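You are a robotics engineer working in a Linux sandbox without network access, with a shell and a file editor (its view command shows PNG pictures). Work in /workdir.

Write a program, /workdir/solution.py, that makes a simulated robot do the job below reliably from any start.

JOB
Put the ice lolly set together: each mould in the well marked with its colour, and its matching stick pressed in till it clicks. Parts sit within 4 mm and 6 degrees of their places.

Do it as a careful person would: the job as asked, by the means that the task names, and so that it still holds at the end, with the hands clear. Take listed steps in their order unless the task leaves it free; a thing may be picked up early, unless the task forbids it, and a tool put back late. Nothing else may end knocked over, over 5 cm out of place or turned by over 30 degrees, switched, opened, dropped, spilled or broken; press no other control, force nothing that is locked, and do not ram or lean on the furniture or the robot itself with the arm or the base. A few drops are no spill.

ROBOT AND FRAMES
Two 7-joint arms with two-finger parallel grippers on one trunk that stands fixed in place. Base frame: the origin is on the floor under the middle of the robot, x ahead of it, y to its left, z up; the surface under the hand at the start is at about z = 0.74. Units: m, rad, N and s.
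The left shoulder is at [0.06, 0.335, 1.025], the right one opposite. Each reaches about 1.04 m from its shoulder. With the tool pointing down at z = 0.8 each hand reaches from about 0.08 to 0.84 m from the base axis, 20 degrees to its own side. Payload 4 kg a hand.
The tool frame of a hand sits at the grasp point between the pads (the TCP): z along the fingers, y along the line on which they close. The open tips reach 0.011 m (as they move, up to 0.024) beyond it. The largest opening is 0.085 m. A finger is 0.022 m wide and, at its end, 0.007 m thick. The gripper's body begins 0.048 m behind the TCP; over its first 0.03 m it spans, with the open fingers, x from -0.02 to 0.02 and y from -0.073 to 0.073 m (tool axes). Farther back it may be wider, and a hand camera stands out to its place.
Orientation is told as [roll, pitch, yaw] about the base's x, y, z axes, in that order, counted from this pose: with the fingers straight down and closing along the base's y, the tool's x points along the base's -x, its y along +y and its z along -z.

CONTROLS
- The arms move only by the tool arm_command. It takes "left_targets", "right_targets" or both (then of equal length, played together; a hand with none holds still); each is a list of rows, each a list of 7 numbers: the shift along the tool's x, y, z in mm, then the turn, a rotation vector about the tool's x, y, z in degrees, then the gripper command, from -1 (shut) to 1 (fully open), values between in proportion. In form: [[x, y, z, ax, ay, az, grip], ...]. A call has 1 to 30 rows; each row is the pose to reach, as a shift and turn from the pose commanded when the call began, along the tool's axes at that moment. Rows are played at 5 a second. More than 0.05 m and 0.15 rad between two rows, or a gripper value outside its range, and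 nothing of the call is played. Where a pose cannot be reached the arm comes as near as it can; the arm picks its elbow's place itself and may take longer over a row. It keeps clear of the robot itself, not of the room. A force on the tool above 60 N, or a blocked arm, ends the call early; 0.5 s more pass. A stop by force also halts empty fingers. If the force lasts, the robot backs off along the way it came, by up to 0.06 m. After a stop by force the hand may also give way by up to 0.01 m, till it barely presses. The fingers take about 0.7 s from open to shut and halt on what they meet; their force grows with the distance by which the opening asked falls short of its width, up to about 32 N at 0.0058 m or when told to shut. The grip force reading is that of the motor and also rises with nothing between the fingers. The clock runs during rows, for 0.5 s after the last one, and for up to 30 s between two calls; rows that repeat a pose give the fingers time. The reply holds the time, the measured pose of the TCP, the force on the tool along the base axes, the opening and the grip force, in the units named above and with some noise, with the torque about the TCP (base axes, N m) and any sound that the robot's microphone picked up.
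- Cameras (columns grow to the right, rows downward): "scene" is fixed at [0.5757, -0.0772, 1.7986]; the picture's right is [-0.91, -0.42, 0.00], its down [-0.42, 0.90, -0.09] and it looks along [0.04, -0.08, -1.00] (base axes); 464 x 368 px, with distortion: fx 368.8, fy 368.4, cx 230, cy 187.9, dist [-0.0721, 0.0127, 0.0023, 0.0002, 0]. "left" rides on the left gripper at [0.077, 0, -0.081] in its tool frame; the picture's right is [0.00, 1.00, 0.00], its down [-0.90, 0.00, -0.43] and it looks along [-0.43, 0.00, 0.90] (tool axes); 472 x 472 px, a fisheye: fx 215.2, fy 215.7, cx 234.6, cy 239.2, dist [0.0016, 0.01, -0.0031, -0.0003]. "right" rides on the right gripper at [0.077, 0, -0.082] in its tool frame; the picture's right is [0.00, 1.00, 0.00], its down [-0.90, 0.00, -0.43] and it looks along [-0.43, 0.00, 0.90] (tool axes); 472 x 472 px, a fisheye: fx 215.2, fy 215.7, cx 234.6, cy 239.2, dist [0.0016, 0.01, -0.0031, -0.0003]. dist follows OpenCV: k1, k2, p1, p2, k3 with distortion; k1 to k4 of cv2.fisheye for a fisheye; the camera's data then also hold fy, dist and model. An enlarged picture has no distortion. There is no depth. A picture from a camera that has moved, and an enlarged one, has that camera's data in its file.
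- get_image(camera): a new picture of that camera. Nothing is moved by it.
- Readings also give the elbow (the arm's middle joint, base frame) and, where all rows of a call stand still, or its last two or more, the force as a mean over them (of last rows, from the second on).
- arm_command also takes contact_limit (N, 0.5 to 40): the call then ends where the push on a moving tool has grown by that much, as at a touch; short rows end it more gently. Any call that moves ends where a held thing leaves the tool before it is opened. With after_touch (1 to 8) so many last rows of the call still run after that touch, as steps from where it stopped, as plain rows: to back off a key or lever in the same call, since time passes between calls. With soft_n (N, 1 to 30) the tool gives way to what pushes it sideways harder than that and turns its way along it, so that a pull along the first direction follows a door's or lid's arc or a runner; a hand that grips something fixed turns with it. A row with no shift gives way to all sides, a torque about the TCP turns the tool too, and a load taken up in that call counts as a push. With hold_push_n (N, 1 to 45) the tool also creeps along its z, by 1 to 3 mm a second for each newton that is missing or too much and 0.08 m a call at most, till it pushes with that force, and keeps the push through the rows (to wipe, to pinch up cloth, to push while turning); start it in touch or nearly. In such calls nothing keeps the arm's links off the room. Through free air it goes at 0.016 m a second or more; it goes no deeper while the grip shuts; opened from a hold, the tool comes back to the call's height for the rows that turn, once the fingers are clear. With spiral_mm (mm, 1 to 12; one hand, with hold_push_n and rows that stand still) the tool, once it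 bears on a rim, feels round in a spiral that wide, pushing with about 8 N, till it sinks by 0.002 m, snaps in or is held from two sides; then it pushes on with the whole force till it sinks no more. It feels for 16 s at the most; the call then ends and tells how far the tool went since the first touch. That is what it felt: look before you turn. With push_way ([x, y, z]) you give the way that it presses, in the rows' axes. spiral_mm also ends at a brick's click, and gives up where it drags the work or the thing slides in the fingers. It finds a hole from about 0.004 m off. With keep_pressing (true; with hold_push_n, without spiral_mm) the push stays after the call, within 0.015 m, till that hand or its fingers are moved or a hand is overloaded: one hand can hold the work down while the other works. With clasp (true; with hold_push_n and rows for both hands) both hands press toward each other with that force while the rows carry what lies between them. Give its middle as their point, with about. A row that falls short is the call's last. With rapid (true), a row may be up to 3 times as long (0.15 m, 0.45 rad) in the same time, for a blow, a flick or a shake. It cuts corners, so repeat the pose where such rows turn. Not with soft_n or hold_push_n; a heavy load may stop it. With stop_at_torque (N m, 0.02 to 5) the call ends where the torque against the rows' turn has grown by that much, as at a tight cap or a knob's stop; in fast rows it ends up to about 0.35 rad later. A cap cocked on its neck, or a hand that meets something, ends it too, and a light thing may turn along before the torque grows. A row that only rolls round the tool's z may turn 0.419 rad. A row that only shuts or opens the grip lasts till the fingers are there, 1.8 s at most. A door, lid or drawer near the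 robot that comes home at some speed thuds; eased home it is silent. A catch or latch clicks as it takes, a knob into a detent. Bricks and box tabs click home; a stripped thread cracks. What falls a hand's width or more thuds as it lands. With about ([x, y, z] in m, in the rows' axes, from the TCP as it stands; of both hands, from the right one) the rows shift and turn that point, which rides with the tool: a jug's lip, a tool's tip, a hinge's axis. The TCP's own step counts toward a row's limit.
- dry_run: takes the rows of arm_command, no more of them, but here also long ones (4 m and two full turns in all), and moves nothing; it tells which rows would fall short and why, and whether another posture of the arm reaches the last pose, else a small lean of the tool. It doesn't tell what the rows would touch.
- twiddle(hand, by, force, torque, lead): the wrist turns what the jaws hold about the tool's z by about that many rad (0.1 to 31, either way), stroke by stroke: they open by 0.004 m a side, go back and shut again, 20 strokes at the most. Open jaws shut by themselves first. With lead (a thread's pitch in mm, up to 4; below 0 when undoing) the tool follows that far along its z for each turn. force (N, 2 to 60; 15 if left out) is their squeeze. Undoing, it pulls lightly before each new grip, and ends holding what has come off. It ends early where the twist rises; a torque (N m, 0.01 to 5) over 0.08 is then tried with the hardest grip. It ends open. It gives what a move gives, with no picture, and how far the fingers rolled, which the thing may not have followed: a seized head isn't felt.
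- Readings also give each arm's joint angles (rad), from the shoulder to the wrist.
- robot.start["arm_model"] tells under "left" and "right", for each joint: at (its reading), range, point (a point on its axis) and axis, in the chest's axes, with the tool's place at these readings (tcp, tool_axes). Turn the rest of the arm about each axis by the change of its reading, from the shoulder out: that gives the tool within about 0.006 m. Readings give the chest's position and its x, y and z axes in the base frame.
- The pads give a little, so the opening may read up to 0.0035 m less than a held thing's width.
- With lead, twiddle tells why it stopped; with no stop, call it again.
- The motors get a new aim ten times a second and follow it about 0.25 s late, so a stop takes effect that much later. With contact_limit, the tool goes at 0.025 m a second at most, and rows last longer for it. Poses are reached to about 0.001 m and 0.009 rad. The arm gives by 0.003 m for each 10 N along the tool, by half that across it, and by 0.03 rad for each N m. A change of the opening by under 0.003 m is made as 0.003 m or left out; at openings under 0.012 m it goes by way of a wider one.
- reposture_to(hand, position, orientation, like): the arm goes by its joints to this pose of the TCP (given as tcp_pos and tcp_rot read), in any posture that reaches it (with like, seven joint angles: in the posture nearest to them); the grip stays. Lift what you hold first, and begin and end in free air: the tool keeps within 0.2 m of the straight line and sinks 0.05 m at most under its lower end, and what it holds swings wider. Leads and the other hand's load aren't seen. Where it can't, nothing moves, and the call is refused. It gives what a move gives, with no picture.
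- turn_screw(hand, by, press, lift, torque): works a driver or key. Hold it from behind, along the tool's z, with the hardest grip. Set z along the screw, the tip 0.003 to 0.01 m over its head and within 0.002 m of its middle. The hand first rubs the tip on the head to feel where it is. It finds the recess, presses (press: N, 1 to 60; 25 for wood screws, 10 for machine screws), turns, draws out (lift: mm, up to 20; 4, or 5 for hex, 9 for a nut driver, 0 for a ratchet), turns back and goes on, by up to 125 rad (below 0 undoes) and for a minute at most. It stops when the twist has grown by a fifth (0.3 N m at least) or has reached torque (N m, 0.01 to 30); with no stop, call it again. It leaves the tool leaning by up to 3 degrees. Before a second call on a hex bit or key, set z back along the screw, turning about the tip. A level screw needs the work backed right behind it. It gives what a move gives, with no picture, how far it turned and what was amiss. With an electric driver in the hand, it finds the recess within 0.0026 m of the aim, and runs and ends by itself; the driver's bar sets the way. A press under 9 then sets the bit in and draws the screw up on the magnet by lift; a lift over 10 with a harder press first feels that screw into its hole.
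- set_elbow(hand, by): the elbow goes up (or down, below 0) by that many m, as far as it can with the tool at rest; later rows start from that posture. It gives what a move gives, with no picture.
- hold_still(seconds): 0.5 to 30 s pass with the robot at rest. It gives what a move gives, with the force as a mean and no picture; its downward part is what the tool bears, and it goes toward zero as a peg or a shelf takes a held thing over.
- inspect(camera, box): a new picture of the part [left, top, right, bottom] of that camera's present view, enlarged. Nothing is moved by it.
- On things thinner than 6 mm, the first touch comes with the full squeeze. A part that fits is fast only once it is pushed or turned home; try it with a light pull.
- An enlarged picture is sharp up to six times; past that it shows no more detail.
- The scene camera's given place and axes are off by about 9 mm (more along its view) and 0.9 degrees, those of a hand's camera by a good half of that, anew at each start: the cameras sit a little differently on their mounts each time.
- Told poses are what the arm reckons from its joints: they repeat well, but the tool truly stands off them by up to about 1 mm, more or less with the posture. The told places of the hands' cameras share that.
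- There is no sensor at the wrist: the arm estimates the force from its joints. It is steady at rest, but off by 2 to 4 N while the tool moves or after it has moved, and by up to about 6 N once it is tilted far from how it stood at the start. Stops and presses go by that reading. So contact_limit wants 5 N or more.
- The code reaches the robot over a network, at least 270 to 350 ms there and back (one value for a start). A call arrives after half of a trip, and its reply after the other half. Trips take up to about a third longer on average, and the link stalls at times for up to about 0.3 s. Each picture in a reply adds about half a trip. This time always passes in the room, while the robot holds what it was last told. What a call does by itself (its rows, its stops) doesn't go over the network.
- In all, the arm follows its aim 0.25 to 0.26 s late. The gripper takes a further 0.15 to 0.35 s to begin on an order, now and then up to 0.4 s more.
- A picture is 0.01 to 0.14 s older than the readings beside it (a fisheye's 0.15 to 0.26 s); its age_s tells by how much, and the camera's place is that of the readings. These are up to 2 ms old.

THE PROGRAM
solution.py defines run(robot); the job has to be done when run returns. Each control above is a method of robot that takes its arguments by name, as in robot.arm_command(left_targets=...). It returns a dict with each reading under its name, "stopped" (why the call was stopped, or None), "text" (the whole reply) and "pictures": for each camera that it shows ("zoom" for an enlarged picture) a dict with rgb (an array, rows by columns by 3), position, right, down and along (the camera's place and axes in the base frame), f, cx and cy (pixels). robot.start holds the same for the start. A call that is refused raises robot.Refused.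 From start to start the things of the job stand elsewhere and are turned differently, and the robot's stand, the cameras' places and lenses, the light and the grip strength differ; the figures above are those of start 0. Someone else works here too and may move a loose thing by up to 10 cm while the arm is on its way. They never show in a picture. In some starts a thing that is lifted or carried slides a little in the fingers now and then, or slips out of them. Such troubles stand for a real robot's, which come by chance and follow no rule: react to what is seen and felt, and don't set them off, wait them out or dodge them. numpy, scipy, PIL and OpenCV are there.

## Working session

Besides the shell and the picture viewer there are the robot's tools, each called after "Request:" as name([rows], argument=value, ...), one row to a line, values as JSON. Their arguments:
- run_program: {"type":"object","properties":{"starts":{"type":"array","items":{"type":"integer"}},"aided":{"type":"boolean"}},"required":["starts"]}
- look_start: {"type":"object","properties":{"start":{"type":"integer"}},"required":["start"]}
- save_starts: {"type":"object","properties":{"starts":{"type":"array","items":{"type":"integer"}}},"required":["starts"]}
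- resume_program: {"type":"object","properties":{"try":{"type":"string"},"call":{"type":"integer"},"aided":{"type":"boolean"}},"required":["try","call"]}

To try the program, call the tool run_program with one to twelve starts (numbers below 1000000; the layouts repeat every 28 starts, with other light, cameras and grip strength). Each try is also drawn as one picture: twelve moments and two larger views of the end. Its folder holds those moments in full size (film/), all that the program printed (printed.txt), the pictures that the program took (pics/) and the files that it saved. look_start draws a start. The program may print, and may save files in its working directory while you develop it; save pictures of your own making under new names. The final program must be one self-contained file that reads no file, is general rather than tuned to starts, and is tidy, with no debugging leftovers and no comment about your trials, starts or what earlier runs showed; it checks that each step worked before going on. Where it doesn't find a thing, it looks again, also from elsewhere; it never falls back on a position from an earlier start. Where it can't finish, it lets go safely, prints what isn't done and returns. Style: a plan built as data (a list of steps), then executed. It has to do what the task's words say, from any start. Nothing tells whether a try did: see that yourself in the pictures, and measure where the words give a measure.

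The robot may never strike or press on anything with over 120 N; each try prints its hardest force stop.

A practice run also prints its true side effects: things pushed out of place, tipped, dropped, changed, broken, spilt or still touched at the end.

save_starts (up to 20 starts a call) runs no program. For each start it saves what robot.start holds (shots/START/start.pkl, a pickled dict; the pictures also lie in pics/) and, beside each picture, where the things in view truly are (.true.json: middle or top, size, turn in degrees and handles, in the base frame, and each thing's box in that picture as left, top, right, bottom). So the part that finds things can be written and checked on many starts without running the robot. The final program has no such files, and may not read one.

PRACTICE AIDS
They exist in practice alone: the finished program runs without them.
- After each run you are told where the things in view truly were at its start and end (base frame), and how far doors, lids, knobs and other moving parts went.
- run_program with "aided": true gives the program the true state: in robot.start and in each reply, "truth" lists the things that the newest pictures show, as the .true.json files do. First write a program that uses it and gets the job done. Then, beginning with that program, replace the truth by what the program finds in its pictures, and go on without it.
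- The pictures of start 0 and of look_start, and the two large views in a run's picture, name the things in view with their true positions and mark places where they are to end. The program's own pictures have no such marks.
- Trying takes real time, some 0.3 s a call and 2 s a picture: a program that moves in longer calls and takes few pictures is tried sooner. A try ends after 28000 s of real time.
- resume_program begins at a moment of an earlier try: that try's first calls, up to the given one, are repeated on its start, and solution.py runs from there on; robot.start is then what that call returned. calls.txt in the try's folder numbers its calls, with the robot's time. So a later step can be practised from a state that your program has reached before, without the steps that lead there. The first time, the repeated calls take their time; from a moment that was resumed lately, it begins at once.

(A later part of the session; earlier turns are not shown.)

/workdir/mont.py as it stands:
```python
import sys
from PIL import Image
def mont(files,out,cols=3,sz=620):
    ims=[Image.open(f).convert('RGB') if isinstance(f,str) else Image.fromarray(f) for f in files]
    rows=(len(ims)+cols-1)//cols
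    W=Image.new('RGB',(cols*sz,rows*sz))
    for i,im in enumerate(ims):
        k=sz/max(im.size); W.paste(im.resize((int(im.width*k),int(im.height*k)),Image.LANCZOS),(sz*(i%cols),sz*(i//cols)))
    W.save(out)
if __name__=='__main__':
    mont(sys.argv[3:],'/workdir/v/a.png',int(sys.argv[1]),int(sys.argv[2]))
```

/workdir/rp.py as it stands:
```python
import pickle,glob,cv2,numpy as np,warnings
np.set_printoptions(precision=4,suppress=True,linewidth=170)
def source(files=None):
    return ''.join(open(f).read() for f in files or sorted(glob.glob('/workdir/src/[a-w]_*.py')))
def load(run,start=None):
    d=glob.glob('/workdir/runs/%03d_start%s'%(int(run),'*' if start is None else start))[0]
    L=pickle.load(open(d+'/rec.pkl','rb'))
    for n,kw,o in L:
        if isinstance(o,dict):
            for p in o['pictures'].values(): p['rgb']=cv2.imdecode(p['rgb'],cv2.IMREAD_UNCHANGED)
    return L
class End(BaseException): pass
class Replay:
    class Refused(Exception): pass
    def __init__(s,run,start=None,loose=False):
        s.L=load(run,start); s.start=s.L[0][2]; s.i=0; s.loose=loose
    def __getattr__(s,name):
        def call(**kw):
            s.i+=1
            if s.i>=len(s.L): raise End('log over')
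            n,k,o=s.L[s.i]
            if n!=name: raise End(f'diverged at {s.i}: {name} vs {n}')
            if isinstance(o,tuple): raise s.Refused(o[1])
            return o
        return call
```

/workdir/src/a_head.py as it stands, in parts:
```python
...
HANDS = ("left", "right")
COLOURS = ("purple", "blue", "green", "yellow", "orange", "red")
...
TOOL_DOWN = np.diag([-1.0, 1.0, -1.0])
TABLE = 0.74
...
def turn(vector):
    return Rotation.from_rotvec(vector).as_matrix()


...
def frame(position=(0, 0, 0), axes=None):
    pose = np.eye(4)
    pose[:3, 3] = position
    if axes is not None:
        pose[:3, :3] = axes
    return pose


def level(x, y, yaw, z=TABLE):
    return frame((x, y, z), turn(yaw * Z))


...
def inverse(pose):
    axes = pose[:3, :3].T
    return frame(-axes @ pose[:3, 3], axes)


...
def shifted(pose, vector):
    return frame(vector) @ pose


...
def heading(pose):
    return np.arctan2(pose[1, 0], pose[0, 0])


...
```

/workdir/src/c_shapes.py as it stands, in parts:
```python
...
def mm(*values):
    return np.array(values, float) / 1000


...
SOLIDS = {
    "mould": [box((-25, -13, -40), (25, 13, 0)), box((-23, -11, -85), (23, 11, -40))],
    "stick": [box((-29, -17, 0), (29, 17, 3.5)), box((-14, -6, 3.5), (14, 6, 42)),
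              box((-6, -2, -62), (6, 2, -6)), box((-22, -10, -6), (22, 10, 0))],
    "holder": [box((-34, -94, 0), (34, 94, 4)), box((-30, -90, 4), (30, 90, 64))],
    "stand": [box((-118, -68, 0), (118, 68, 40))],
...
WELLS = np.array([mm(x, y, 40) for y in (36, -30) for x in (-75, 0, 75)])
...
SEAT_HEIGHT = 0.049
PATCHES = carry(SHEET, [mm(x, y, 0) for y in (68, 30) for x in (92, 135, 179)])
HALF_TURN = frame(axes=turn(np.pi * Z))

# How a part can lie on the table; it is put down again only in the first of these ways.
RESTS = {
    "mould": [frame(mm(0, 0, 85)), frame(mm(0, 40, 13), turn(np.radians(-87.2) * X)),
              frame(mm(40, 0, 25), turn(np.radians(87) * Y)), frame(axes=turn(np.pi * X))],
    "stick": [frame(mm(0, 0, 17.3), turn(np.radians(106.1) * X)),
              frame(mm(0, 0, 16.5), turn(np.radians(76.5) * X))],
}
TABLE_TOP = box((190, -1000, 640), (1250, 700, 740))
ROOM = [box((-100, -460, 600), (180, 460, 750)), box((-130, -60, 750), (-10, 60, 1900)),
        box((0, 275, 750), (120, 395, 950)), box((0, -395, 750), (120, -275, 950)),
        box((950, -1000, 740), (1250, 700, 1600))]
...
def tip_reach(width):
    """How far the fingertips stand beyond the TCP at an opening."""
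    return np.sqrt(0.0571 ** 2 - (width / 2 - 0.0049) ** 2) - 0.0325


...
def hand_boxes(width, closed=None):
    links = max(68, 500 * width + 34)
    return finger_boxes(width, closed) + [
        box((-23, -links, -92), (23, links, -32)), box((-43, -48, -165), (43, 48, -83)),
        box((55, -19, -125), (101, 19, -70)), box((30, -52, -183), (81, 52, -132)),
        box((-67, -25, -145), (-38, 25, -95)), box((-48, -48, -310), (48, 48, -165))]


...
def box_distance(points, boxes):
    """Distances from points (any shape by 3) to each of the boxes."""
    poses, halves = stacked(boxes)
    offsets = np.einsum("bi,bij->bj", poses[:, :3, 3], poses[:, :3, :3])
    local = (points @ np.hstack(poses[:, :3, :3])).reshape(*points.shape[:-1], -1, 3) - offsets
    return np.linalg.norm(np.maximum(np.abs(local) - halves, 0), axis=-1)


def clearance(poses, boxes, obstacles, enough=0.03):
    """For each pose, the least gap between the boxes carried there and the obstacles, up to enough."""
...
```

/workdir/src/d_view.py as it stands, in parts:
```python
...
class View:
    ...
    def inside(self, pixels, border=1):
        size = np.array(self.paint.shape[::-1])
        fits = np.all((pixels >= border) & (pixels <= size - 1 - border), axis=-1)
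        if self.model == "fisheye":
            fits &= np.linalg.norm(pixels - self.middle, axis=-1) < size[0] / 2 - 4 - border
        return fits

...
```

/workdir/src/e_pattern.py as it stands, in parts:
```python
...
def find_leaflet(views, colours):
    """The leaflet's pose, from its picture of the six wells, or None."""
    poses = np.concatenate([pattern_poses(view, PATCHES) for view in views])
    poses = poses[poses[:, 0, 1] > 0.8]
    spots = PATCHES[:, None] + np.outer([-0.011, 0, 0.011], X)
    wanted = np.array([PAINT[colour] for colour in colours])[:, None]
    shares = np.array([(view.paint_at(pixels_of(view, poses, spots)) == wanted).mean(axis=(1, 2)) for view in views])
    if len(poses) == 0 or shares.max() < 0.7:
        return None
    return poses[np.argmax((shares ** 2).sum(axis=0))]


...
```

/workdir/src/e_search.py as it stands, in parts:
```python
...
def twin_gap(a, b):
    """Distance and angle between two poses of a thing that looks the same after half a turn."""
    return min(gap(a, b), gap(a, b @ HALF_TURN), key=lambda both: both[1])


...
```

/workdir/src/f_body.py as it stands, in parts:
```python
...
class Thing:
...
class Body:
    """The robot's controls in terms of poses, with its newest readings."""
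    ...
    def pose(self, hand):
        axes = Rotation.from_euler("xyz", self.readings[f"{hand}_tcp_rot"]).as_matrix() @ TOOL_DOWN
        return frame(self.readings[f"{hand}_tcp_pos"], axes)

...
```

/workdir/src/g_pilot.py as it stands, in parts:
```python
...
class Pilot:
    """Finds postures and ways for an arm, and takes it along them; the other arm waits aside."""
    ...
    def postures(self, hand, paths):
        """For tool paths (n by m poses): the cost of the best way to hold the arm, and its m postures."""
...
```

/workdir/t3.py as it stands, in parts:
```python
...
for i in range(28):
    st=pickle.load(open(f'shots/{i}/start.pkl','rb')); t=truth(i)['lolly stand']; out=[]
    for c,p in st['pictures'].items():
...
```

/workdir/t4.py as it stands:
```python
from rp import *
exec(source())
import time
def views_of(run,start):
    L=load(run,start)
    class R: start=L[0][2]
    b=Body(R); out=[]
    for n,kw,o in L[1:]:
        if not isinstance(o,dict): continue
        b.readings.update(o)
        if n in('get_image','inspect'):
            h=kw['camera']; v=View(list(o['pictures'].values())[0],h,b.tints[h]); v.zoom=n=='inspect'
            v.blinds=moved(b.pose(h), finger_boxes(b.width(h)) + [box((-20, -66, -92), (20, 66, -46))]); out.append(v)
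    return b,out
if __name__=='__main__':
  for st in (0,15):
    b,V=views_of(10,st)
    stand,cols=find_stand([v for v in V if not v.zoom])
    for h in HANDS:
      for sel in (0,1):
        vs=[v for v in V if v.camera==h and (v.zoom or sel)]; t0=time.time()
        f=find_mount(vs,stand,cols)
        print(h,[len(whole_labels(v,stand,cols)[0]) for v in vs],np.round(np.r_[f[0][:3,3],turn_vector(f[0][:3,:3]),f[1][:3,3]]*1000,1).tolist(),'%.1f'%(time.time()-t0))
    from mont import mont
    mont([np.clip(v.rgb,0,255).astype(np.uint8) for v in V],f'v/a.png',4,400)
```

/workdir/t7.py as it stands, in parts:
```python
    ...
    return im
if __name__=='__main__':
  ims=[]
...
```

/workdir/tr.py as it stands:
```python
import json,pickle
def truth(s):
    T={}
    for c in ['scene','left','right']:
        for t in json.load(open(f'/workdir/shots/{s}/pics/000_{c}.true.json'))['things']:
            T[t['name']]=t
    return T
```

```bash
cd /workdir && python3 - <<'E'
p='/workdir/src/c_shapes.py'
s=open(p).read()
s=s.replace("for y in (68, 30) for x in (92, 135, 179)","for y in (82, 44) for x in (88, 132, 176)")
s=s.replace("# How a part can lie on the table; it is put down again only in the first of these ways.","# How a part can lie on the table, the steadiest ways first.")
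open(p,'w').write(s)
p='/workdir/src/e_pattern.py'
s=open(p).read()
s=s.replace('''    return poses[np.argmax((shares ** 2).sum(axis=0))]
''','''    scores = (shares ** 2).sum(axis=0)
    mean = poses[scores > 0.75 * scores.max()].mean(axis=0)
    return level(*mean[:2, 3], heading(mean))
''')
open(p,'w').write(s)
E
cat > src/h_grips.py <<'E'
# ---------------------------------------------------------------- choosing grips and stops on the way

@dataclass(eq=False)
class Grip:
    """The tool's pose in a part's frame, the part's width between the pads, and how unwelcome this grip is."""
    grasp: np.ndarray
    width: float
    cost: float

    @property
    def opening(self):
        return self.width + 0.011


# Part, closing axis, width, height on the part's axis, fingertips past that point (all mm), and the cost
# of each tilt (degrees from the part's axis; below 0 the camera is on the side of the part's foot).
GRIP_TABLE = [
    ("mould", X, 49.5, -16, 0, {-25: 0, -36: 0.1, -14: 0.4, 0: 1.2, 18: 1.5, 34: 1.8}),
    ("mould", Y, 25.6, -16, 0, {-25: 0, -36: 0.1, -14: 0.4, 0: 1.2, 18: 1.5, 34: 1.8}),
    ("mould", X, 49.5, -12, 2, {-48: 0.5, -60: 0.9}),
    ("mould", Y, 25.6, -12, 8, {-48: 0.5, -60: 0.9}),
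    ("mould", X, 48, -24, 6, {-75: 1.2, -90: 1.2, -110: 1.2, 70: 1.5, 90: 1.2, 110: 1.2}),
    ("mould", Y, 24, -24, 10, {-75: 1.2, -90: 1.2, -110: 1.2, 70: 1.5, 90: 1.2, 110: 1.2}),
    ("mould", X, 44, -68, 1, {-135: 1.5, 135: 1.5}),
    ("stick", X, 28, 18, 1, {-50: 0, -58: 0.2, -44: 0.4}),
    ("stick", X, 28, 21, 2.5, {-66: 0.6, -75: 1.2}),
    ("stick", X, 28, 24, 11, {-30: 0, -15: 0.3, 0: 0.6, 18: 1.2, 34: 1.5}),
    ("stick", X, 28, 23, 4.5, {-90: 0.5, -106: 0.5, 75: 1.0, 90: 0.6, 106: 0.5}),
    ("stick", X, 28, 29, 2, {-122: 0.9, 122: 0.9}),
    ("stick", Y, 12, 25, 11, {-42: 0.3, -30: 0.2, -15: 0.4, 0: 0.7, 18: 1.3, 34: 1.6}),
    ("stick", Y, 12, 26, 6, {-55: 0.8, -75: 1.2, -90: 1.2, -110: 1.2, 75: 1.2, 90: 1.2, 110: 1.2}),
    ("stick", X, 57.6, 1.7, 7, {-75: 1.6, -90: 1.4, -106: 1.4, -130: 1.5, 75: 1.6, 90: 1.4, 106: 1.4, 130: 1.5}),
    ("stick", X, 12, -30, 9, {-80: 2, -106: 1.8, -130: 1.8, 80: 2, 106: 1.8, 130: 1.8}),
]
NEAR, LIFT = 0.045, 0.11


def grips_for(kind):
    grips = []
    for part, closing, width, height, past, costs in GRIP_TABLE:
        for (tilt, cost), side in itertools.product(costs.items() if part == kind else (), (0, np.pi)):
            axes = turn((side + closing[0] * np.pi / 2) * Z) @ turn(np.radians(tilt) * Y) @ TOOL_DOWN
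            grasp = frame(mm(0, 0, height), axes) @ frame((past / 1000 - tip_reach(width / 1000)) * Z)
            grips.append(Grip(grasp, width / 1000, cost))
    return grips


def backed(tools, distance):
    return tools @ frame(-distance * Z)


def hovering(tools):
    """Where the empty hand comes to a grip from, and leaves it by."""
    return shifted(backed(tools, 0.075), 0.03 * Z)


@dataclass
class Move:
    """One carry of a part: by which hand and grip, to what sort of place, and to what pose there."""
    hand: str
    grip: Grip
    place: str
    pose: np.ndarray


class Planner:
    """Finds the next carry of a part: to its seat, or to a stop from where another grip will do that."""

    def __init__(self, pilot, scene):
        self.pilot, self.scene = pilot, scene
        self.grips = {kind: grips_for(kind) for kind in RESTS}

    def ways(self, hand, tools):
        """The cost and the postures of the arm at grips, over them, and backed away from them."""
        return self.pilot.postures(hand, np.stack([tools, shifted(tools, LIFT * Z), hovering(tools)], axis=1))

    def costs(self, poses, grips, obstacles):
        """The cost (poses by hands by grips) of taking or leaving a part there; endless where it can't be done."""
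        costs = np.full((len(poses), len(HANDS), len(grips)), np.inf)
        for column, grip in enumerate(grips):
            tools = np.asarray(poses) @ grip.grasp
            rows = np.flatnonzero(tools[:, 2, 2] < -0.1)
            if len(rows) == 0:
                continue
            reach = np.array([self.ways(hand, tools[rows])[0] for hand in HANDS]).T
            rows, reach = (values[np.isfinite(reach).any(axis=1)] for values in (rows, reach))
            if len(rows) == 0:
                continue
            tools, boxes = tools[rows], hand_boxes(grip.opening, grip.width)
            path = np.stack([*(backed(tools, back) for back in (0, 0.015, 0.03, NEAR)), hovering(tools),
                             *(shifted(tools, up * Z) for up in (0.02, 0.045, 0.075))], axis=1)
            room = clearance(path, boxes, obstacles[1:], 0.008).min(axis=1)
            usable = (room > 0.0005) & (clearance(tools, boxes, obstacles[:1], 0.008) > 0.001)
            costs[rows, :, column] = reach + np.where(usable, 150 * (0.008 - room), np.inf)[:, None]
        return costs

    def perches(self, part):
        """A stick can wait askew on the rim of its own mould, with its blade inside."""
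        if part.kind == "mould":
            return []
        return [shifted(self.scene.seat(part), 0.006 * Z) @ frame(axes=turn(np.radians(yaw) * Z))
                for yaw in (-60, -40, 40, 60, 90)]

    def spots(self, part, obstacles):
        """Poses of the part at rest on free stretches of the table."""
        points = np.array(list(itertools.product(np.arange(0.38, 0.75, 0.03), np.arange(-0.65, 0.36, 0.03), [TABLE])))
        room = box_distance(points + 0.02 * Z, obstacles[1:]).min(axis=1)
        merit = np.minimum(room, 0.15) - 0.15 * np.linalg.norm(points[:, :2] - (0.52, -0.05), axis=1)
        chosen = []
        for i in np.argsort(-merit):
            if room[i] > 0.08 and len(chosen) < 8 and all(np.linalg.norm(points[i] - other) > 0.11 for other in chosen):
                chosen.append(points[i])
        rests = RESTS[part.kind][:2 if part.kind == "mould" else 1]
        return [level(*point[:2], yaw) @ rest for point in chosen for yaw in np.arange(12) * np.pi / 6 for rest in rests]

    def next_move(self, part, load=None, shunned=()):
        """The best next carry of a part, from where it lies or from the hand; None if there is none."""
        obstacles = self.scene.obstacles(without=part)
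        grips = self.grips[part.kind] + ([load.grip] if load else [])
        own = np.array([grip.cost + 1.5 * shunned.count(grip) for grip in grips])
        if load:
            entry = np.full((len(HANDS), len(grips)), np.inf)
            entry[HANDS.index(load.hand), -1] = 0
            own[-1] = np.inf
        else:
            entry = self.costs([part.pose], grips, obstacles)[0] + own
        to_go = np.full_like(entry, np.inf)
        stops = np.empty(entry.shape, object)
        layers = [("seat", 0, lambda: [self.scene.seat(part)]), ("rim", 3, lambda: self.perches(part)),
                  ("table", 3, lambda: self.spots(part, obstacles))]
        for place, price, find in layers:
            poses = [pose @ twin for pose in find() for twin in (np.eye(4), HALF_TURN)]
            if not np.isfinite(entry).any() or not poses:
                continue
            costs = self.costs(poses, grips, obstacles)
            for _ in range(2):
                onward = 0 if place == "seat" else price + (costs + own + to_go).min(axis=(1, 2), keepdims=True)
                totals = costs + (np.minimum(onward, 50) if load and place == "table" else onward)
                for index in map(tuple, np.argwhere(totals.min(axis=0) < to_go)):
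                    best = totals[(slice(None), *index)].argmin()
                    to_go[index], stops[index] = totals[(best, *index)], (place, poses[best])
            if (entry + to_go).min() < 4.5:
                break
        self.last_cost = (entry + to_go).min()
        if not np.isfinite(entry + to_go).any():
            return None
        row, column = np.unravel_index(np.argmin(entry + to_go), entry.shape)
        return Move(HANDS[row], grips[column], *stops[row, column])


E
cat > t9.py <<'E'
from rp import *
exec(source())
import json,time,sys
def world(s):
    seen=[]; things=[]
    for c in ['scene','left','right']:
        for t in json.load(open(f'/workdir/shots/{s}/pics/000_{c}.true.json'))['things']:
            if (t['name'],t['centre']) in seen: continue
            seen.append((t['name'],t['centre'])); n=t['name'].split(); R=turn(np.radians(t['yaw'])*Z)@turn(np.radians(t['tilt'])*X); c0=np.array(t['centre'])
            if n[-1]=='stand': things.append(Thing('stand','',level(*c0[:2],np.radians(t['yaw']))))
            elif n[-1]=='holder': things.append(Thing('holder','wood',level(*c0[:2],np.radians(t['yaw']))))
            elif n[-1]=='mould': things.append(Thing('mould',n[0],frame(c0+R@[0,0,.0425],R)))
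            elif n[-1]=='stick':
                P=frame(c0+R@[0,0,.010],R)
                if t['tilt']==106: P=frame([*P[:2,3],TABLE+.0173],turn(np.radians(t['yaw'])*Z)@RESTS['stick'][0][:3,:3])
                things.append(Thing('stick',n[0],P))
    return things
COLS=['green','blue','purple','red','orange','yellow']
class Sc:
    def __init__(s,th): s.things=th; s.stand=[t for t in th if t.kind=='stand'][0]
    def obstacles(s,without=None): return [TABLE_TOP,*ROOM]+[b for t in s.things if t is not without for b in t.boxes()]
    def seat(s,p): return s.stand.pose@frame(WELLS[COLS.index(p.colour)]+SEAT_HEIGHT*Z)
class R:
    def __init__(s,i): s.start=pickle.load(open(f'shots/{i}/start.pkl','rb'))
def gname(g):
    z=g.grasp[:3,2]; t=np.degrees(np.arccos(-z[2]))*np.sign(g.grasp[2,0]+1e-9); return '%.0f/%.0f'%(g.width*1000,t)
if __name__=='__main__':
  for kind in RESTS:
    for g in grips_for(kind)[::2]:
        c=clearance(np.array([backed(g.grasp,d) for d in (0,.01,.02,.03)]),hand_boxes(g.opening),SOLIDS[kind]).min()
        if c<0.001: print('own',kind,gname(g),round(c*1000,1))
  for s in map(int,sys.argv[1:]):
    th=world(s); sc=Sc(th); b=Body(R(s)); pl=Planner(Pilot(b,sc),sc); t0=time.time(); out=[]
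    far=sc.stand.pose[0,1]>0
    order=[('mould',c) for c in COLOURS]+[('stick',c) for c in (COLOURS if far else COLOURS[3:]+COLOURS[:3])]
    for k,c in order:
        p=[t for t in th if t.kind==k and t.colour==c]
        if not p:
            th.append(Thing(k,c,sc.seat(Thing(k,c)))); out.append('?'); continue
        p=p[0]; o=c[0]+':'
        for i in range(4):
            m=pl.next_move(p)
            if m is None: o+='NONE'; break
            if i==0: o+='%.1f'%pl.last_cost
            if k=='stick' or m.place!='seat' or m.grip.cost>0.3: o+=m.hand[0].upper()+gname(m.grip)+{'seat':'','rim':'^','table':'_'}[m.place]
            p.pose=m.pose
            if m.place=='seat': break
        p.pose=sc.seat(p); out.append(o)
    print(s,'h%d'%sum(t.kind=='holder' for t in th),' '.join(out),'%.0fs'%(time.time()-t0),flush=True)
E
(python3 t9.py $(seq 0 13) > v/p1.txt 2>&1 &  python3 t9.py $(seq 14 27) > v/p2.txt 2>&1; wait); cat v/p1.txt; grep -v own v/p2.txt
```

```text
own stick 12/-110 -1.5
own stick 12/110 -1.5
0 h1 p:0.4 b:0.2 g:0.4 y:0.2 o:0.2 r:0.3 y:NONE o:1.1L28/-58 r:4.8R28/122_L28/-50 p:6.0L28/-90_L28/-44 b:4.8R28/-106_R28/-50 g:1.3R28/-58 7s
1 h2 p:0.2 b:0.6 g:0.8 y:0.3 o:0.4 r:0.7 p:4.4L28/-122_L28/-50 b:4.2R28/106_L28/-50 g:4.1R28/106_L28/-50 y:6.9L58/-130_L28/-50 o:5.0R28/122_L28/-50 r:4.0R28/-75 10s
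2 h1 p:0.2 b:0.2 g:0.7 y:0.3 o:1.4 r:0.3 y:2.4L28/75 o:1.2R28/-50 r:1.5R28/-50 p:2.0L28/-50 b:4.3R28/-106_L28/-58 g:0.9L28/-50 3s
3 h2 p:0.3 b:0.4 g:0.3 y:0.4 o:0.5 r:0.3 p:5.5L28/75^R12/-30 b:6.1R28/-122_R28/-50 g:4.4R28/-106_R28/-50 y:5.1R28/75^R12/-30 o:8.3L28/122_R28/-50^R12/-30 r:4.9R28/106_R28/-50 12s
4 h2 p:0.5 b:1.0 g:1.1 y:0.2 o:0.9 r:0.7 p:0.9R28/-66 b:5.1R28/122_L28/-58 g:10.3R28/-106_L28/-44^R12/-30 y:1.8L28/75 o:4.6L28/-122_L28/-50 r:NONE 8s
5 h1 p:0.5 b:1.0 g:0.6 y:0.4 o:0.7 r:0.6 p:4.0L28/-75 b:3.9R28/-90_R28/-50 g:1.9R28/-66 y:0.2L28/-50 o:0.9R28/-58 r:4.6R28/-122_R28/-50 5s
6 h1 p:0.6 b:0.8 g:1.0 y:0.2 o:0.9 r:0.5 y:0.8R28/-50 o:NONE r:4.2R28/-106_R28/-50 p:0.3R28/-50 b:2.4R28/-75 g:1.7R28/-50 3s
7 h2 p:0.2 b:0.8 g:0.6 y:0.3 o:0.5 r:0.6 p:3.9L28/-106_L28/-50 b:5.4R12/-106_R28/-50 g:4.1R28/-106_R28/-50 y:4.2R28/-106_L28/-58 o:NONE r:NONE 8s
8 h2 p:0.3 b:0.6 g:0.6 y:0.5 o:0.6 r:1.1 p:5.5L12/-106_L28/-50 b:4.3R28/-106_R28/-50 g:4.5R28/106_L28/-50 y:0.3L28/-50 o:1.1R28/-50 r:2.4L28/-75 6s
9 h1 p:0.4 b:0.2 g:0.7 y:0.5 o:0.8 r:0.3 p:2.4R28/-75 b:5.7R58/130_L28/-58 g:5.4R58/-75_R28/-50 y:0.6R28/-50 o:4.1L28/-50_R28/-50 r:5.1R58/-106_R28/-50 8s
10 h2 p:0.4 b:0.6 g:0.6 y:0.3 o:0.3 r:0.8 p:4.9L58/-106_L28/-50 b:4.1R28/-106_L28/-50 g:4.0R28/-106_R28/-50 y:0.2L28/-50 o:1.2L28/-58 r:4.1R28/106_L28/-50 9s
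11 h2 p:0.2 b:0.3 g:0.1 y:0.4 o:0.2 r:0.2 y:4.3L28/106_R28/-50 o:5.5L28/122_R28/-50 r:0.9L28/-50 p:1.6L28/-44 b:NONE g:0.6R28/-50 5s
12 h2 p:0.5 b:0.3 g:0.3 y:0.3 o:0.4 r:0.6 p:2.3L28/-66 b:1.1R28/-50 g:1.3R28/-58 y:1.9L28/-66 o:4.0L28/-106_L28/-50 r:1.2R28/-50 4s
13 h2 p:0.6 b:0.6 g:0.3 y:0.3 o:0.3 r:0.4 p:1.4L28/-66 b:4.1R28/-90_L28/-50 g:5.9R12/130_L28/-50 y:4.2R28/-90_L28/-58 o:3.9L28/-106_L28/-50 r:4.1R28/-106_L28/-50 10s
14 h2 p:0.7 b:0.7 g:0.6 y:0.4 o:0.6 r:0.7 p:4.1L28/-50^R28/-30 b:NONE g:0.9R28/-30 y:3.3L28/-66 o:5.4L58/130_L28/-50 r:1.9R28/-50 4s
15 h1 p:0.3 b:0.7 g:0.8 y:1.7 o:1.1 r:0.9 y:0.8L28/-50 o:0.9L28/-50 r:0.7R28/-50 p:1.9L28/-75 b:4.3R28/106_L28/-50 g:4.2R28/106_L28/-50 5s
16 h2 p:0.2 b:0.7 g:0.2 y:0.2 o:1.0 r:0.3 p:0.6L28/-30 b:2.8L28/-58 g:5.5R28/90_L28/-58 y:4.1R28/-90_R28/-50 o:7.2L12/106_R28/-50 r:7.7R28/-106_L28/-44 9s
17 h1 p:0.3 b:0.9 g:0.6 y:0.3 o:0.2 r:1.2 p:1.3L28/-58 b:0.8R28/-58 g:4.9R28/122_L28/-50 y:4.9L28/-90_L28/-50 o:2.0L28/-66 r:4.5R28/-50_L28/-50 6s
18 h2 p:0.4 b:1.3 g:0.3 y:0.5 o:0.8 r:0.5 p:0.9R28/-58 b:1.5R28/-58 g:1.2L28/-58 y:0.9R28/-50 o:4.1L28/-106_L28/-50 r:4.3R28/-106_R28/-50 5s
19 h1 p:0.4 b:0.8 g:0.4 y:0.3 o:0.7 r:0.6 p:4.8L28/-122_L28/-50 b:0.6L28/-50 g:1.1L28/-50 y:0.5L28/-30 o:0.7R28/-50 r:4.0R28/-106_R28/-50 5s
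20 h2 p:0.3 b:0.5 g:0.5 y:0.2 o:0.4 r:0.7R26/-14 p:5.1L28/-122_R28/-50 b:4.5R28/106_R28/-50 g:5.3R58/-130_R28/-50 y:1.8R28/75 o:5.4R12/-106_R28/-50 r:1.7R28/-75 8s
21 h2 p:0.6 b:0.6 g:0.4 y:0.7 o:0.9 r:0.5 y:1.1L28/-66 o:5.6L58/130_R28/-50 r:1.2R28/-58 p:4.7L28/-122_L28/-50 b:3.7R28/75 g:NONE 5s
22 h1 p:0.3 b:0.8 g:0.6 y:0.2 o:0.6 r:0.7 y:0.7R28/-50 o:6.1L12/-106_L28/-50 r:4.3R28/106_L28/-50 p:1.9R28/-66 b:4.7R28/-122_L28/-50 g:2.0R28/-50 7s
23 h2 p:0.4 b:1.3 g:0.7 y:0.5 o:0.7 r:1.3 y:1.0L28/-58 o:1.0L28/-66 r:4.7R28/122_L28/-50 p:1.2R28/-58 b:0.7R28/-50 g:2.0R28/-58 4s
24 h2 p:0.3 b:0.5 g:0.6 y:0.3 o:0.6 r:0.5 p:5.7L58/130_R28/-50 b:NONE g:4.8R28/-50_L28/75 y:2.1L28/-75 o:5.6L58/-130_L28/-50 r:4.6R28/106_L28/-50 8s
25 h2 p:0.2 b:0.5 g:0.9 y:0.3 o:0.6 r:0.6 p:1.8L28/-75 b:3.1R28/-66 g:3.6R28/-75 y:2.0L28/75 o:1.0R28/-50 r:1.3R28/-50 2s
26 h1 p:0.6 b:0.5 g:0.5 y:0.2 o:0.5 r:0.3 p:4.5L28/-50^R28/-30 b:4.4R28/-106_R28/-50 g:3.2R28/-75 y:4.9L28/122_R28/-50 o:4.6L28/-106_R28/-58 r:4.3R28/-106_R28/-50 10s
27 h2 p:0.4 b:0.3 g:0.5 y:0.2 o:0.1 r:0.7 p:4.0L28/-50^R28/-50 b:4.2L28/-90_L28/-50 g:NONE y:5.1L28/-122_R28/-50 o:5.9L28/-106_R28/-58 r:7.2R58/-130_R28/-50 9s
```

```bash
cd /workdir && cat > t10.py <<'E'
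from t9 import *
for s,c in [(0,'yellow'),(4,'red'),(6,'orange'),(7,'orange'),(7,'red'),(11,'blue'),(14,'blue'),(21,'green'),(24,'blue'),(27,'green')]:
    th=world(s); sc=Sc(th); b=Body(R(s)); pl=Planner(Pilot(b,sc),sc)
    for t in th:
        if t.kind=='mould': t.pose=sc.seat(t)
    p=[t for t in th if t.kind=='stick' and t.colour==c][0]; ob=sc.obstacles(p)
    print(s,c,p.pose[:3,3],'z',p.pose[:3,2],'near',sorted([(round(1000*clearance(p.pose,SOLIDS['stick'],t.boxes(),0.1).item()),str(t)) for t in th if t is not p])[:2])
    G=pl.grips['stick']; e=pl.costs([p.pose],G,ob)[0]; print('  feasible',[gname(g) for i,g in enumerate(G) if np.isfinite(e[:,i]).any()])
    o=[]
    for g in G:
        T=p.pose@g.grasp
        if T[2,2]>-0.1 or clearance(T,hand_boxes(g.opening,g.width),ob[:1])<0.001: continue
        sp=lambda T:min(np.linalg.norm(T[:3,3]-a.hand*T[:3,2]-a.shoulder) for a in b.arms.values())
        o.append('%s:%d,%d,c%d'%(gname(g),1000*sp(T),1000*sp(shifted(T,0.11*Z)),1000*clearance(T,hand_boxes(g.opening,g.width),ob[1:])))
    print('  ',' '.join(o))
E
python3 t10.py
```

```text
0 yellow [0.8246 0.0292 0.7573] z [ 0.2648  0.9236 -0.2773] near [(97, 'orange stick'), (100, 'blue mould')]
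  feasible []
   28/-50:850,846,c-9 28/-58:840,841,c-2 28/-44:858,850,c-12 28/-66:833,837,c4 28/-75:826,835,c15 28/-90:821,834,c30 28/-106:823,838,c30 28/75:826,834,c14 28/90:821,834,c30 28/106:823,838,c30 28/-122:808,821,c30 28/122:808,821,c30 58/-75:823,832,c21 58/-90:820,833,c30 58/-106:825,839,c30 58/-130:768,780,c30 58/75:823,832,c21 58/90:820,833,c30 58/106:825,839,c30 58/130:768,780,c30 12/-80:820,832,c30 12/-106:829,845,c30 12/-130:751,765,c30 12/80:820,832,c30 12/106:829,845,c30 12/130:751,765,c30
4 red [ 0.7638 -0.5918  0.7573] z [ 0.2809  0.9188 -0.2773] near [(81, 'wood holder'), (100, 'blue mould')]
  feasible []
   28/-50:794,790,c30 28/-58:782,783,c30 28/-44:804,795,c27 28/-66:773,777,c30 28/-75:763,772,c30 28/-90:752,766,c30 28/-106:750,766,c30 28/75:763,772,c30 28/90:752,766,c30 28/106:750,766,c30 28/-122:756,770,c30 28/122:756,770,c30 58/-75:759,768,c30 58/-90:750,764,c30 58/-106:750,766,c30 58/-130:767,778,c30 58/75:759,768,c30 58/90:750,764,c30 58/106:750,766,c30 58/130:767,778,c30 12/-80:752,765,c30 12/-106:753,771,c30 12/-130:775,788,c27 12/80:752,765,c30 12/106:753,771,c30 12/130:775,788,c27
6 orange [0.5253 0.3183 0.7573] z [ 0.9322  0.2324 -0.2773] near [(8, 'wood holder'), (46, 'yellow stick')]
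  feasible []
   28/-50:756,752,c-26 28/-58:725,726,c-26 28/-44:778,769,c-25 28/-66:693,698,c-25 28/-75:651,662,c-18 28/-90:576,595,c-13 28/-106:490,514,c-12 28/75:652,662,c-20 28/90:576,595,c-13 28/106:490,514,c-12 28/-122:407,433,c-11 28/122:407,433,c-11 58/-75:628,639,c-27 58/-90:555,573,c-24 58/-106:470,495,c-18 58/-130:344,369,c-24 58/75:628,639,c-27 58/90:555,573,c-24 58/106:470,495,c-18 58/130:344,369,c-24 12/-80:577,593,c-5 12/-106:443,472,c0 12/-130:316,347,c-4 12/80:577,593,c-5 12/106:443,472,c0 12/130:316,347,c-4
7 orange [0.8138 0.3147 0.7573] z [ 0.4804 -0.8321 -0.2773] near [(1, 'wood holder'), (100, 'blue mould')]
  feasible []
   28/-50:945,941,c-65 28/-58:921,922,c-53 28/-44:961,954,c-72 28/-66:898,902,c-40 28/-75:869,877,c-21 28/-90:819,832,c3 28/-106:767,783,c-1 28/75:869,877,c-22 28/90:819,832,c3 28/106:767,783,c-1 28/-122:724,738,c-9 28/122:724,738,c-9 58/-75:853,861,c-9 58/-90:806,819,c-16 58/-106:756,772,c-18 58/-130:695,708,c-28 58/75:853,861,c-9 58/90:806,819,c-16 58/106:756,772,c-18 58/130:695,708,c-28 12/-80:820,831,c-16 12/-106:742,760,c-11 12/-130:684,699,c-9 12/80:820,831,c-16 12/106:742,760,c-11 12/130:684,699,c-9
7 red [ 0.7922 -0.5464  0.7573] z [ 0.0168  0.9606 -0.2773] near [(59, 'wood holder'), (78, 'blue stick')]
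  feasible []
   28/-50:746,742,c20 28/-58:740,740,c20 28/-44:753,744,c20 28/-66:736,741,c21 28/-75:735,745,c23 28/-90:741,755,c24 28/-106:758,773,c24 28/75:735,744,c23 28/90:741,755,c24 28/106:758,773,c24 28/-122:781,795,c23 28/122:781,795,c23 58/-75:736,745,c24 58/-90:744,758,c23 58/-106:763,778,c23 58/-130:805,816,c23 58/75:736,745,c24 58/90:744,758,c23 58/106:763,778,c23 58/130:805,816,c23 12/-80:741,753,c24 12/-106:772,789,c23 12/-130:819,831,c23 12/80:741,753,c24 12/106:772,789,c23 12/130:819,831,c23
11 blue [ 0.7983 -0.2245  0.7573] z [-0.1668  0.9462 -0.2773] near [(100, 'blue mould'), (100, 'green mould')]
  feasible []
   28/-50:744,739,c30 28/-58:755,756,c30 28/-44:739,729,c30 28/-66:772,777,c30 28/-75:766,775,c30 28/-90:753,767,c30 28/-106:748,764,c30 28/75:766,775,c30 28/90:753,767,c30 28/106:748,764,c30 28/-122:752,766,c30 28/122:752,766,c30 58/-75:761,770,c30 58/-90:751,764,c30 58/-106:748,764,c30 58/-130:761,773,c30 58/75:761,770,c30 58/90:751,764,c30 58/106:748,764,c30 58/130:761,773,c30 12/-80:753,765,c30 12/-106:750,768,c30 12/-130:768,781,c30 12/80:753,765,c30 12/106:750,768,c30 12/130:768,781,c30
14 blue [ 0.8221 -0.6789  0.7573] z [ 0.9084  0.3128 -0.2773] near [(84, 'wood holder'), (100, 'blue mould')]
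  feasible []
   28/-50:1072,1068,c-190 28/-58:1045,1046,c-168 28/-44:1089,1083,c-203 28/-66:1018,1022,c-143 28/-75:983,991,c-107 28/-90:922,934,c-38 28/-106:854,868,c30 28/75:984,991,c-108 28/90:922,934,c-38 28/106:854,868,c5 28/-122:792,805,c30 28/122:792,805,c27 58/-75:965,972,c-85 58/-90:905,916,c-17 58/-106:839,853,c30 58/-130:747,759,c30 58/75:965,972,c-85 58/90:905,916,c-17 58/106:839,853,c24 58/130:747,759,c30 12/-80:923,933,c-36 12/-106:818,834,c30 12/-130:728,742,c30 12/80:923,933,c-36 12/106:818,834,c30 12/130:728,742,c30
21 green [ 0.7644 -0.4872  0.7573] z [-0.2648 -0.9236 -0.2773] near [(36, 'wood holder'), (100, 'blue mould')]
  feasible []
   28/-50:764,759,c-32 28/-58:752,753,c-20 28/-44:774,765,c-36 28/-66:742,747,c-12 28/-75:733,742,c0 28/-90:723,737,c16 28/-106:721,738,c30 28/75:733,742,c-2 28/90:723,737,c9 28/106:721,738,c30 28/-122:728,743,c30 28/122:728,743,c30 58/-75:729,738,c10 58/-90:721,736,c30 58/-106:722,738,c30 58/-130:740,752,c30 58/75:729,738,c9 58/90:721,736,c12 58/106:722,738,c30 58/130:740,752,c30 12/-80:722,736,c30 12/-106:726,744,c30 12/-130:749,763,c30 12/80:722,736,c17 12/106:726,744,c30 12/130:749,763,c30
24 blue [ 0.7488 -0.6893  0.7573] z [ 0.5782  0.7673 -0.2773] near [(57, 'wood holder'), (100, 'blue mould')]
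  feasible []
   28/-50:877,873,c-29 28/-58:861,862,c-15 28/-44:890,882,c-38 28/-66:846,850,c0 28/-75:828,837,c18 28/-90:802,815,c18 28/-106:780,796,c18 28/75:829,837,c18 28/90:802,815,c18 28/106:780,796,c18 28/-122:767,781,c18 28/122:767,781,c18 58/-75:820,828,c18 58/-90:796,809,c18 58/-106:776,792,c18 58/-130:763,775,c30 58/75:820,828,c18 58/90:796,809,c18 58/106:776,792,c18 58/130:763,775,c30 12/-80:802,814,c24 12/-106:773,790,c30 12/-130:764,778,c30 12/80:802,814,c24 12/106:773,790,c30 12/130:764,778,c30
27 green [ 0.8142 -0.3074  0.7573] z [ 0.2161 -0.9362 -0.2773] near [(36, 'red stick'), (100, 'blue mould')]
  feasible []
   28/-50:864,859,c-6 28/-58:847,847,c2 28/-44:876,868,c-13 28/-66:831,835,c8 28/-75:812,821,c17 28/-90:785,798,c27 28/-106:761,776,c30 28/75:813,821,c7 28/90:785,798,c27 28/106:761,776,c30 28/-122:746,760,c30 28/122:746,760,c30 58/-75:803,811,c30 58/-90:778,791,c30 58/-106:756,772,c30 58/-130:741,753,c30 58/75:803,811,c14 58/90:778,791,c30 58/106:756,772,c30 58/130:741,753,c30 12/-80:784,797,c30 12/-106:752,770,c30 12/-130:742,755,c20 12/80:784,797,c30 12/106:752,770,c30 12/130:742,755,c30
```

```bash
cd /workdir && python3 - <<'E'
p='/workdir/src/h_grips.py'
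s=open(p).read()
s=s.replace('''    """The tool's pose in a part's frame, the part's width between the pads, and how unwelcome this grip is."""
    grasp: np.ndarray
    width: float
    cost: float

    @property
    def opening(self):
        return self.width + 0.011
''','''    """A way to hold a part, and how unwelcome it is.

    Grasp is the tool's pose in the part's frame. Aim is that pose before the fingers close: where it
    differs, they come on askew and turn the part on the table as they close."""
    grasp: np.ndarray
    aim: np.ndarray
    width: float
    opening: float
    cost: float
''')
s=s.replace('''    ("stick", X, 12, -30, 9, {-80: 2, -106: 1.8, -130: 1.8, 80: 2, 106: 1.8, 130: 1.8}),
]
NEAR, LIFT = 0.045, 0.11
''','''    ("stick", X, 12, -30, 9, {-80: 2, -106: 1.8, -130: 1.8, -148: 2, 80: 2, 106: 1.8, 130: 1.8, 148: 2}),
    ("stick", X, 12, -48, 7, {-80: 2.3, -106: 2.1, -130: 2.1, -150: 2.3, 80: 2.3, 106: 2.1, 130: 2.1, 150: 2.3}),
]
SKEWS = {-48: (-45, -25, 25, 45)}
NEAR = 0.045
LIFTS = {"table": 0.05, "rim": 0.11, "seat": 0.11}
''')
s=s[:s.index('def grips_for')]+'''def grips_for(kind):
    grips = []
    for part, closing, width, height, past, costs in GRIP_TABLE:
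        skews = np.radians([0, *SKEWS.get(height, ())])
        for tilt, side, skew in itertools.product(costs if part == kind else (), (0, np.pi), skews):
            axes = turn((side + closing[0] * np.pi / 2) * Z) @ turn(np.radians(tilt) * Y) @ TOOL_DOWN
            back = frame((past / 1000 - tip_reach(width / 1000)) * Z)
            up = RESTS[kind][0][2, :3] * (1, np.sign(-axes[1, 2]), 1)
            grasp, aim = (frame(mm(0, 0, height), turn(angle * up) @ axes) @ back for angle in (0, skew))
            opening = (width + 11 + 45 * abs(skew)) / 1000
            grips.append(Grip(grasp, aim, width / 1000, opening, costs[tilt] + 1.5 * abs(skew)))
    return grips


'''+s[s.index('def backed('):]
s=s[:s.index('    def ways(')]+'''    def ways(self, hand, tools, place):
        """The cost and the postures of the arm at grips, over them, and backed away from them."""
        return self.pilot.postures(hand, np.stack([tools, shifted(tools, LIFTS[place] * Z), hovering(tools)], axis=1))

    def costs(self, tools, grip, place, obstacles):
        """For each tool pose and hand, the cost of taking or leaving a part; endless where it can't be done."""
        costs = np.full((len(tools), len(HANDS)), np.inf)
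        boxes = hand_boxes(grip.opening, grip.width)
        rows = np.flatnonzero((tools[:, 2, 2] < -0.1) & (clearance(tools, boxes, [TABLE_TOP], 0.002) > 0.001))
        if len(rows):
            costs[rows] = np.array([self.ways(hand, tools[rows], place)[0] for hand in HANDS]).T
            rows = np.flatnonzero(np.isfinite(costs).any(axis=1))
        if len(rows):
            tools = tools[rows]
            path = np.stack([*(backed(tools, back) for back in (0, 0.015, 0.03, NEAR)), hovering(tools),
                             *(shifted(tools, up * Z) for up in (0.02, 0.045, 0.075))], axis=1)
            room = clearance(path, boxes, obstacles[1:], 0.008).min(axis=1)
            costs[rows] += np.where(room > 0.0005, 150 * (0.008 - room), np.inf)[:, None]
        return costs

    def pick_costs(self, part, grip, obstacles):
        """The cost for each hand of taking a part with a grip where it is."""
        aim = part.pose @ grip.aim
        if not np.allclose(grip.aim, grip.grasp):
            turned = aim @ inverse(grip.grasp)
            if twin_gap(frame(axes=turned[:3, :3]), frame(axes=part.pose[:3, :3]))[1] > 1 \\
                    or abs(turned[2, 2] - part.pose[2, 2]) > 0.1 \\
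                    or clearance(turned, SOLIDS[part.kind], obstacles[1:]) < 0:
                return np.full(len(HANDS), np.inf)
        return self.costs(aim[None], grip, "table", obstacles)[0]

'''+s[s.index('    def perches('):]
s=s.replace('''            if twin_gap(frame(axes=turned[:3, :3]), frame(axes=part.pose[:3, :3]))[1] > 1 \\
                    or abs(turned[2, 2] - part.pose[2, 2]) > 0.1 \\
                    or clearance(turned, SOLIDS[part.kind], obstacles[1:]) < 0:
''','''            if abs(turned[2, 2] - part.pose[2, 2]) > 0.1 or clearance(turned, SOLIDS[part.kind], obstacles[1:]) < 0:
''')
s=s.replace("entry = self.costs([part.pose], grips, obstacles)[0] + own","entry = np.array([self.pick_costs(part, grip, obstacles) for grip in grips]).T + own")
s=s.replace('''            costs = self.costs(poses, grips, obstacles)
''','''            costs = np.full((len(poses), *entry.shape), np.inf)
            for column, grip in enumerate(grips):
                if np.isfinite(entry[:, column]).any() or grip.cost < 1:
                    costs[..., column] = self.costs(poses @ grip.grasp, grip, place, obstacles)
''')
s=s.replace("poses = [pose @ twin for pose in find() for twin in (np.eye(4), HALF_TURN)]\n            if not np.isfinite(entry).any() or not poses:","poses = np.array([pose @ twin for pose in find() for twin in (np.eye(4), HALF_TURN)])\n            if not np.isfinite(entry).any() or len(poses) == 0:")
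open(p,'w').write(s)
E
sed -i "s/return '%.0f\/%.0f'%(g.width\*1000,t)/return '%.0f\/%.0f'%(g.width*1000,t)+('' if np.allclose(g.aim,g.grasp) else 's%.0f'%np.degrees(gap(g.aim,g.grasp)[1]))/; s/backed(g.grasp,d)/backed(g.aim,d)/" t9.py
sed -i "s/if k=='stick' or m.place/if k=='stick' and (m.grip.cost>1.3 or pl.last_cost>6) or k=='mould' and m.place/; s/out.append(o)/out.append(o)/" t9.py
(python3 t9.py $(seq 0 13) > v/p1.txt 2>&1 &  python3 t9.py $(seq 14 27) > v/p2.txt 2>&1; wait); cat v/p1.txt | cut -c1-7,42-; grep -v own v/p2.txt| cut -c1-7,42-; grep own v/p1.txt
```

```text
own sti
own sti
0 h1 p:y:6.2R12/150_ o:1.1 r:4.8R28/-122_ p:6.0L28/-90_L28/-44 b:4.8R28/-106_ g:1.3 8s
1 h2 p:p:4.4L28/-122_ b:4.2R28/106_ g:4.1R28/106_ y:6.6L58/-130_ o:4.8R28/122_ r:4.0R28/-75 9s
2 h1 p:y:2.3L28/75 o:1.2 r:1.5 p:2.0 b:4.3R28/-106_ g:0.9 3s
3 h2 p:p:5.5L28/75^ b:6.1R28/-122_ g:4.4R28/-106_ y:5.1R28/75^ o:8.3L28/122_ r:4.8R28/106_ 11s
4 h2 p:p:0.9R28/-66 b:5.1R28/122_ g:10.3R28/-106_L28/-44^ y:1.8L28/75 o:4.6L28/-122_ r:8.8R12/-80s25_L28/-66 9s
5 h1 p:p:4.0L28/-75 b:3.9R28/-90_ g:1.8R28/-66 y:0.2 o:0.9 r:4.6R28/-122_ 6s
6 h1 p:y:0.8 o:6.7L12/-106_ r:4.2R28/-106_ p:0.3 b:2.4R28/-75 g:1.7 5s
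7 h2 p:p:3.9L28/-106_ b:5.4R12/-106_ g:4.1R28/-106_ y:4.2R28/-106_ o:NONE r:6.6R12/80s25_ 12s
8 h2 p:p:5.5L12/-106_ b:4.3R28/-106_ g:4.5R28/106_ y:0.3 o:1.1 r:2.4L28/-75 7s
9 h1 p:p:2.4R28/-75 b:5.7R58/130_ g:5.1R28/-90_ y:0.6 o:4.1 r:5.1R58/-106_ 9s
10 h2 p p:4.9L58/-106_ b:4.1R28/-106_ g:4.0R28/-106_ y:0.2 o:1.2 r:4.1R28/106_ 10s
11 h2 p y:4.3L28/106_ o:5.1L28/122_ r:0.9 p:1.6L28/-44 b:6.9R12/80s25_ g:0.6 7s
12 h2 p p:2.3L28/-66 b:1.1 g:1.3 y:1.9L28/-66 o:4.0L28/-106_ r:1.2 3s
13 h2 p p:1.4L28/-66 b:4.1R28/-90_ g:5.6R12/130_ y:4.2R28/-90_ o:3.9L28/-106_ r:4.1R28/-106_ 11s
14 h2 p p:4.1 b:6.0R12/-148_ g:0.9 y:3.3L28/-66 o:5.4L58/130_ r:1.5 4s
15 h1 p y:0.8 o:0.9 r:0.7 p:1.9L28/-75 b:4.3R28/106_ g:4.2R28/106_ 6s
16 h2 p p:0.6 b:2.7 g:5.4R28/90_ y:4.1R28/-90_ o:6.7L12/106_ r:7.7R28/-106_L28/-44 7s
17 h1 p p:1.3 b:0.8 g:4.9R28/122_ y:4.9L28/-90_ o:2.0L28/-66 r:4.5 5s
18 h2 p p:0.9 b:1.5 g:1.1 y:0.9 o:4.1L28/-106_ r:4.3R28/-106_ 5s
19 h1 p p:4.8L28/-122_ b:0.6 g:1.1 y:0.5 o:0.7 r:4.0R28/-106_ 5s
20 h2 pR26/-14 p:4.8L28/-122_ b:4.5R28/106_ g:5.3R28/-122_ y:1.8R28/75 o:5.4R12/-106_ r:1.7R28/-75 7s
21 h2 p y:1.1L28/-66 o:5.6L58/130_ r:1.2 p:4.7L28/-122_ b:3.7R28/75 g:6.5R12/-80s25_ 7s
22 h1 p y:0.7 o:6.1L12/-106_ r:4.3R28/106_ p:1.9R28/-66 b:4.6R28/-122_ g:2.0 8s
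23 h2 p y:1.0 o:1.0L28/-66 r:4.7R28/122_ p:1.2 b:0.7 g:2.0 4s
24 h2 p p:5.7L58/130_ b:7.2R12/150s25_ g:4.8L28/75 y:2.1L28/-75 o:5.6L58/-130_ r:4.6R28/106_ 12s
25 h2 p p:1.8L28/-75 b:3.1R28/-66 g:3.6R28/-75 y:2.0L28/75 o:1.0 r:1.2 2s
26 h1 p p:4.5 b:4.4R28/-106_ g:3.2R28/-75 y:4.9L28/122_ o:4.6L28/-106_ r:4.3R28/-106_ 11s
27 h2 p p:4.0 b:4.2L28/-90_ g:6.5R12/-130s25_ y:5.1L28/-122_ o:5.8L28/-106_ r:6.5R12/-130s25_ 12s
own stick 12/-110 -1.5
own stick 12/110 -1.5
```

```bash
cd /workdir
cat > t10.py <<'E'
from t9 import *
for s,c in [(7,'orange')]:
    th=world(s); sc=Sc(th); b=Body(R(s)); pl=Planner(Pilot(b,sc),sc)
    for t in th:
        if t.kind=='mould': t.pose=sc.seat(t)
        if t.kind=='holder': print(t.pose[:3,3],np.degrees(heading(t.pose)))
    p=[t for t in th if t.kind=='stick' and t.colour==c][0]; ob=sc.obstacles(p)
    print(s,c,p.pose[:3,3],'z',p.pose[:3,2],'near',sorted([(round(1000*clearance(p.pose,SOLIDS['stick'],t.boxes(),0.1).item()),str(t)) for t in th if t is not p])[:2])
    G=pl.grips['stick']; o=[]
    for g in G:
        T=p.pose@g.aim
        if T[2,2]>-0.1 or clearance(T,hand_boxes(g.opening,g.width),ob[:1])<0.001: continue
        sp=lambda T:min(np.linalg.norm(T[:3,3]-a.hand*T[:3,2]-a.shoulder) for a in b.arms.values())
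        if sp(T)<0.75: o.append('%s:%d,%d,c%d,t%d'%(gname(g),1000*sp(T),1000*sp(shifted(T,0.05*Z)),1000*clearance(T,hand_boxes(g.opening,g.width),ob[1:]),1000*clearance(T@inverse(g.grasp),SOLIDS['stick'],ob[1:])))
    print('  ',' '.join(o))
E
python3 t10.py; python3 mont.py 2 700 shots/7/pics/000_scene.png shots/7/pics/000_left.png
```

```text
[0.693 0.334 0.74 ] -122.0
[ 0.61 -0.58  0.74] -89.99999999999999
7 orange [0.8138 0.3147 0.7573] z [ 0.4804 -0.8321 -0.2773] near [(1, 'wood holder'), (100, 'blue mould')]
   28/-122:724,728,c-9,t0 28/122:724,728,c-9,t0 58/-130:695,699,c-28,t0 58/130:695,699,c-28,t0 12/-106:742,748,c-11,t0 12/-130:684,689,c-9,t0 12/-148:659,660,c-13,t0 12/106:742,748,c-11,t0 12/130:684,689,c-9,t0 12/148:659,660,c-13,t0 12/-80s45:704,709,c-13,t-21 12/-106:734,741,c-4,t0 12/-106s45:734,740,c2,t-21 12/-106s25:734,741,c-4,t-15 12/-106s25:734,741,c-4,t14 12/-106s45:734,741,c-7,t26 12/-130:679,684,c0,t0 12/-130s25:736,740,c2,t-15 12/-130s25:630,636,c-13,t14 12/-130s45:606,612,c-14,t26 12/-150:653,654,c-3,t0 12/-150s25:565,565,c-13,t14 12/-150s45:517,518,c-28,t26 12/80s45:704,709,c-13,t-21 12/106:734,741,c-4,t0 12/106s45:734,740,c2,t-21 12/106s25:734,741,c-4,t-15 12/106s25:734,741,c-4,t14 12/106s45:734,741,c-7,t26 12/130:679,684,c0,t0 12/130s25:736,740,c2,t-15 12/130s25:630,636,c-13,t14 12/130s45:606,612,c-14,t26 12/150:653,654,c-3,t0 12/150s25:565,565,c-13,t14 12/150s45:517,518,c-26,t26
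```

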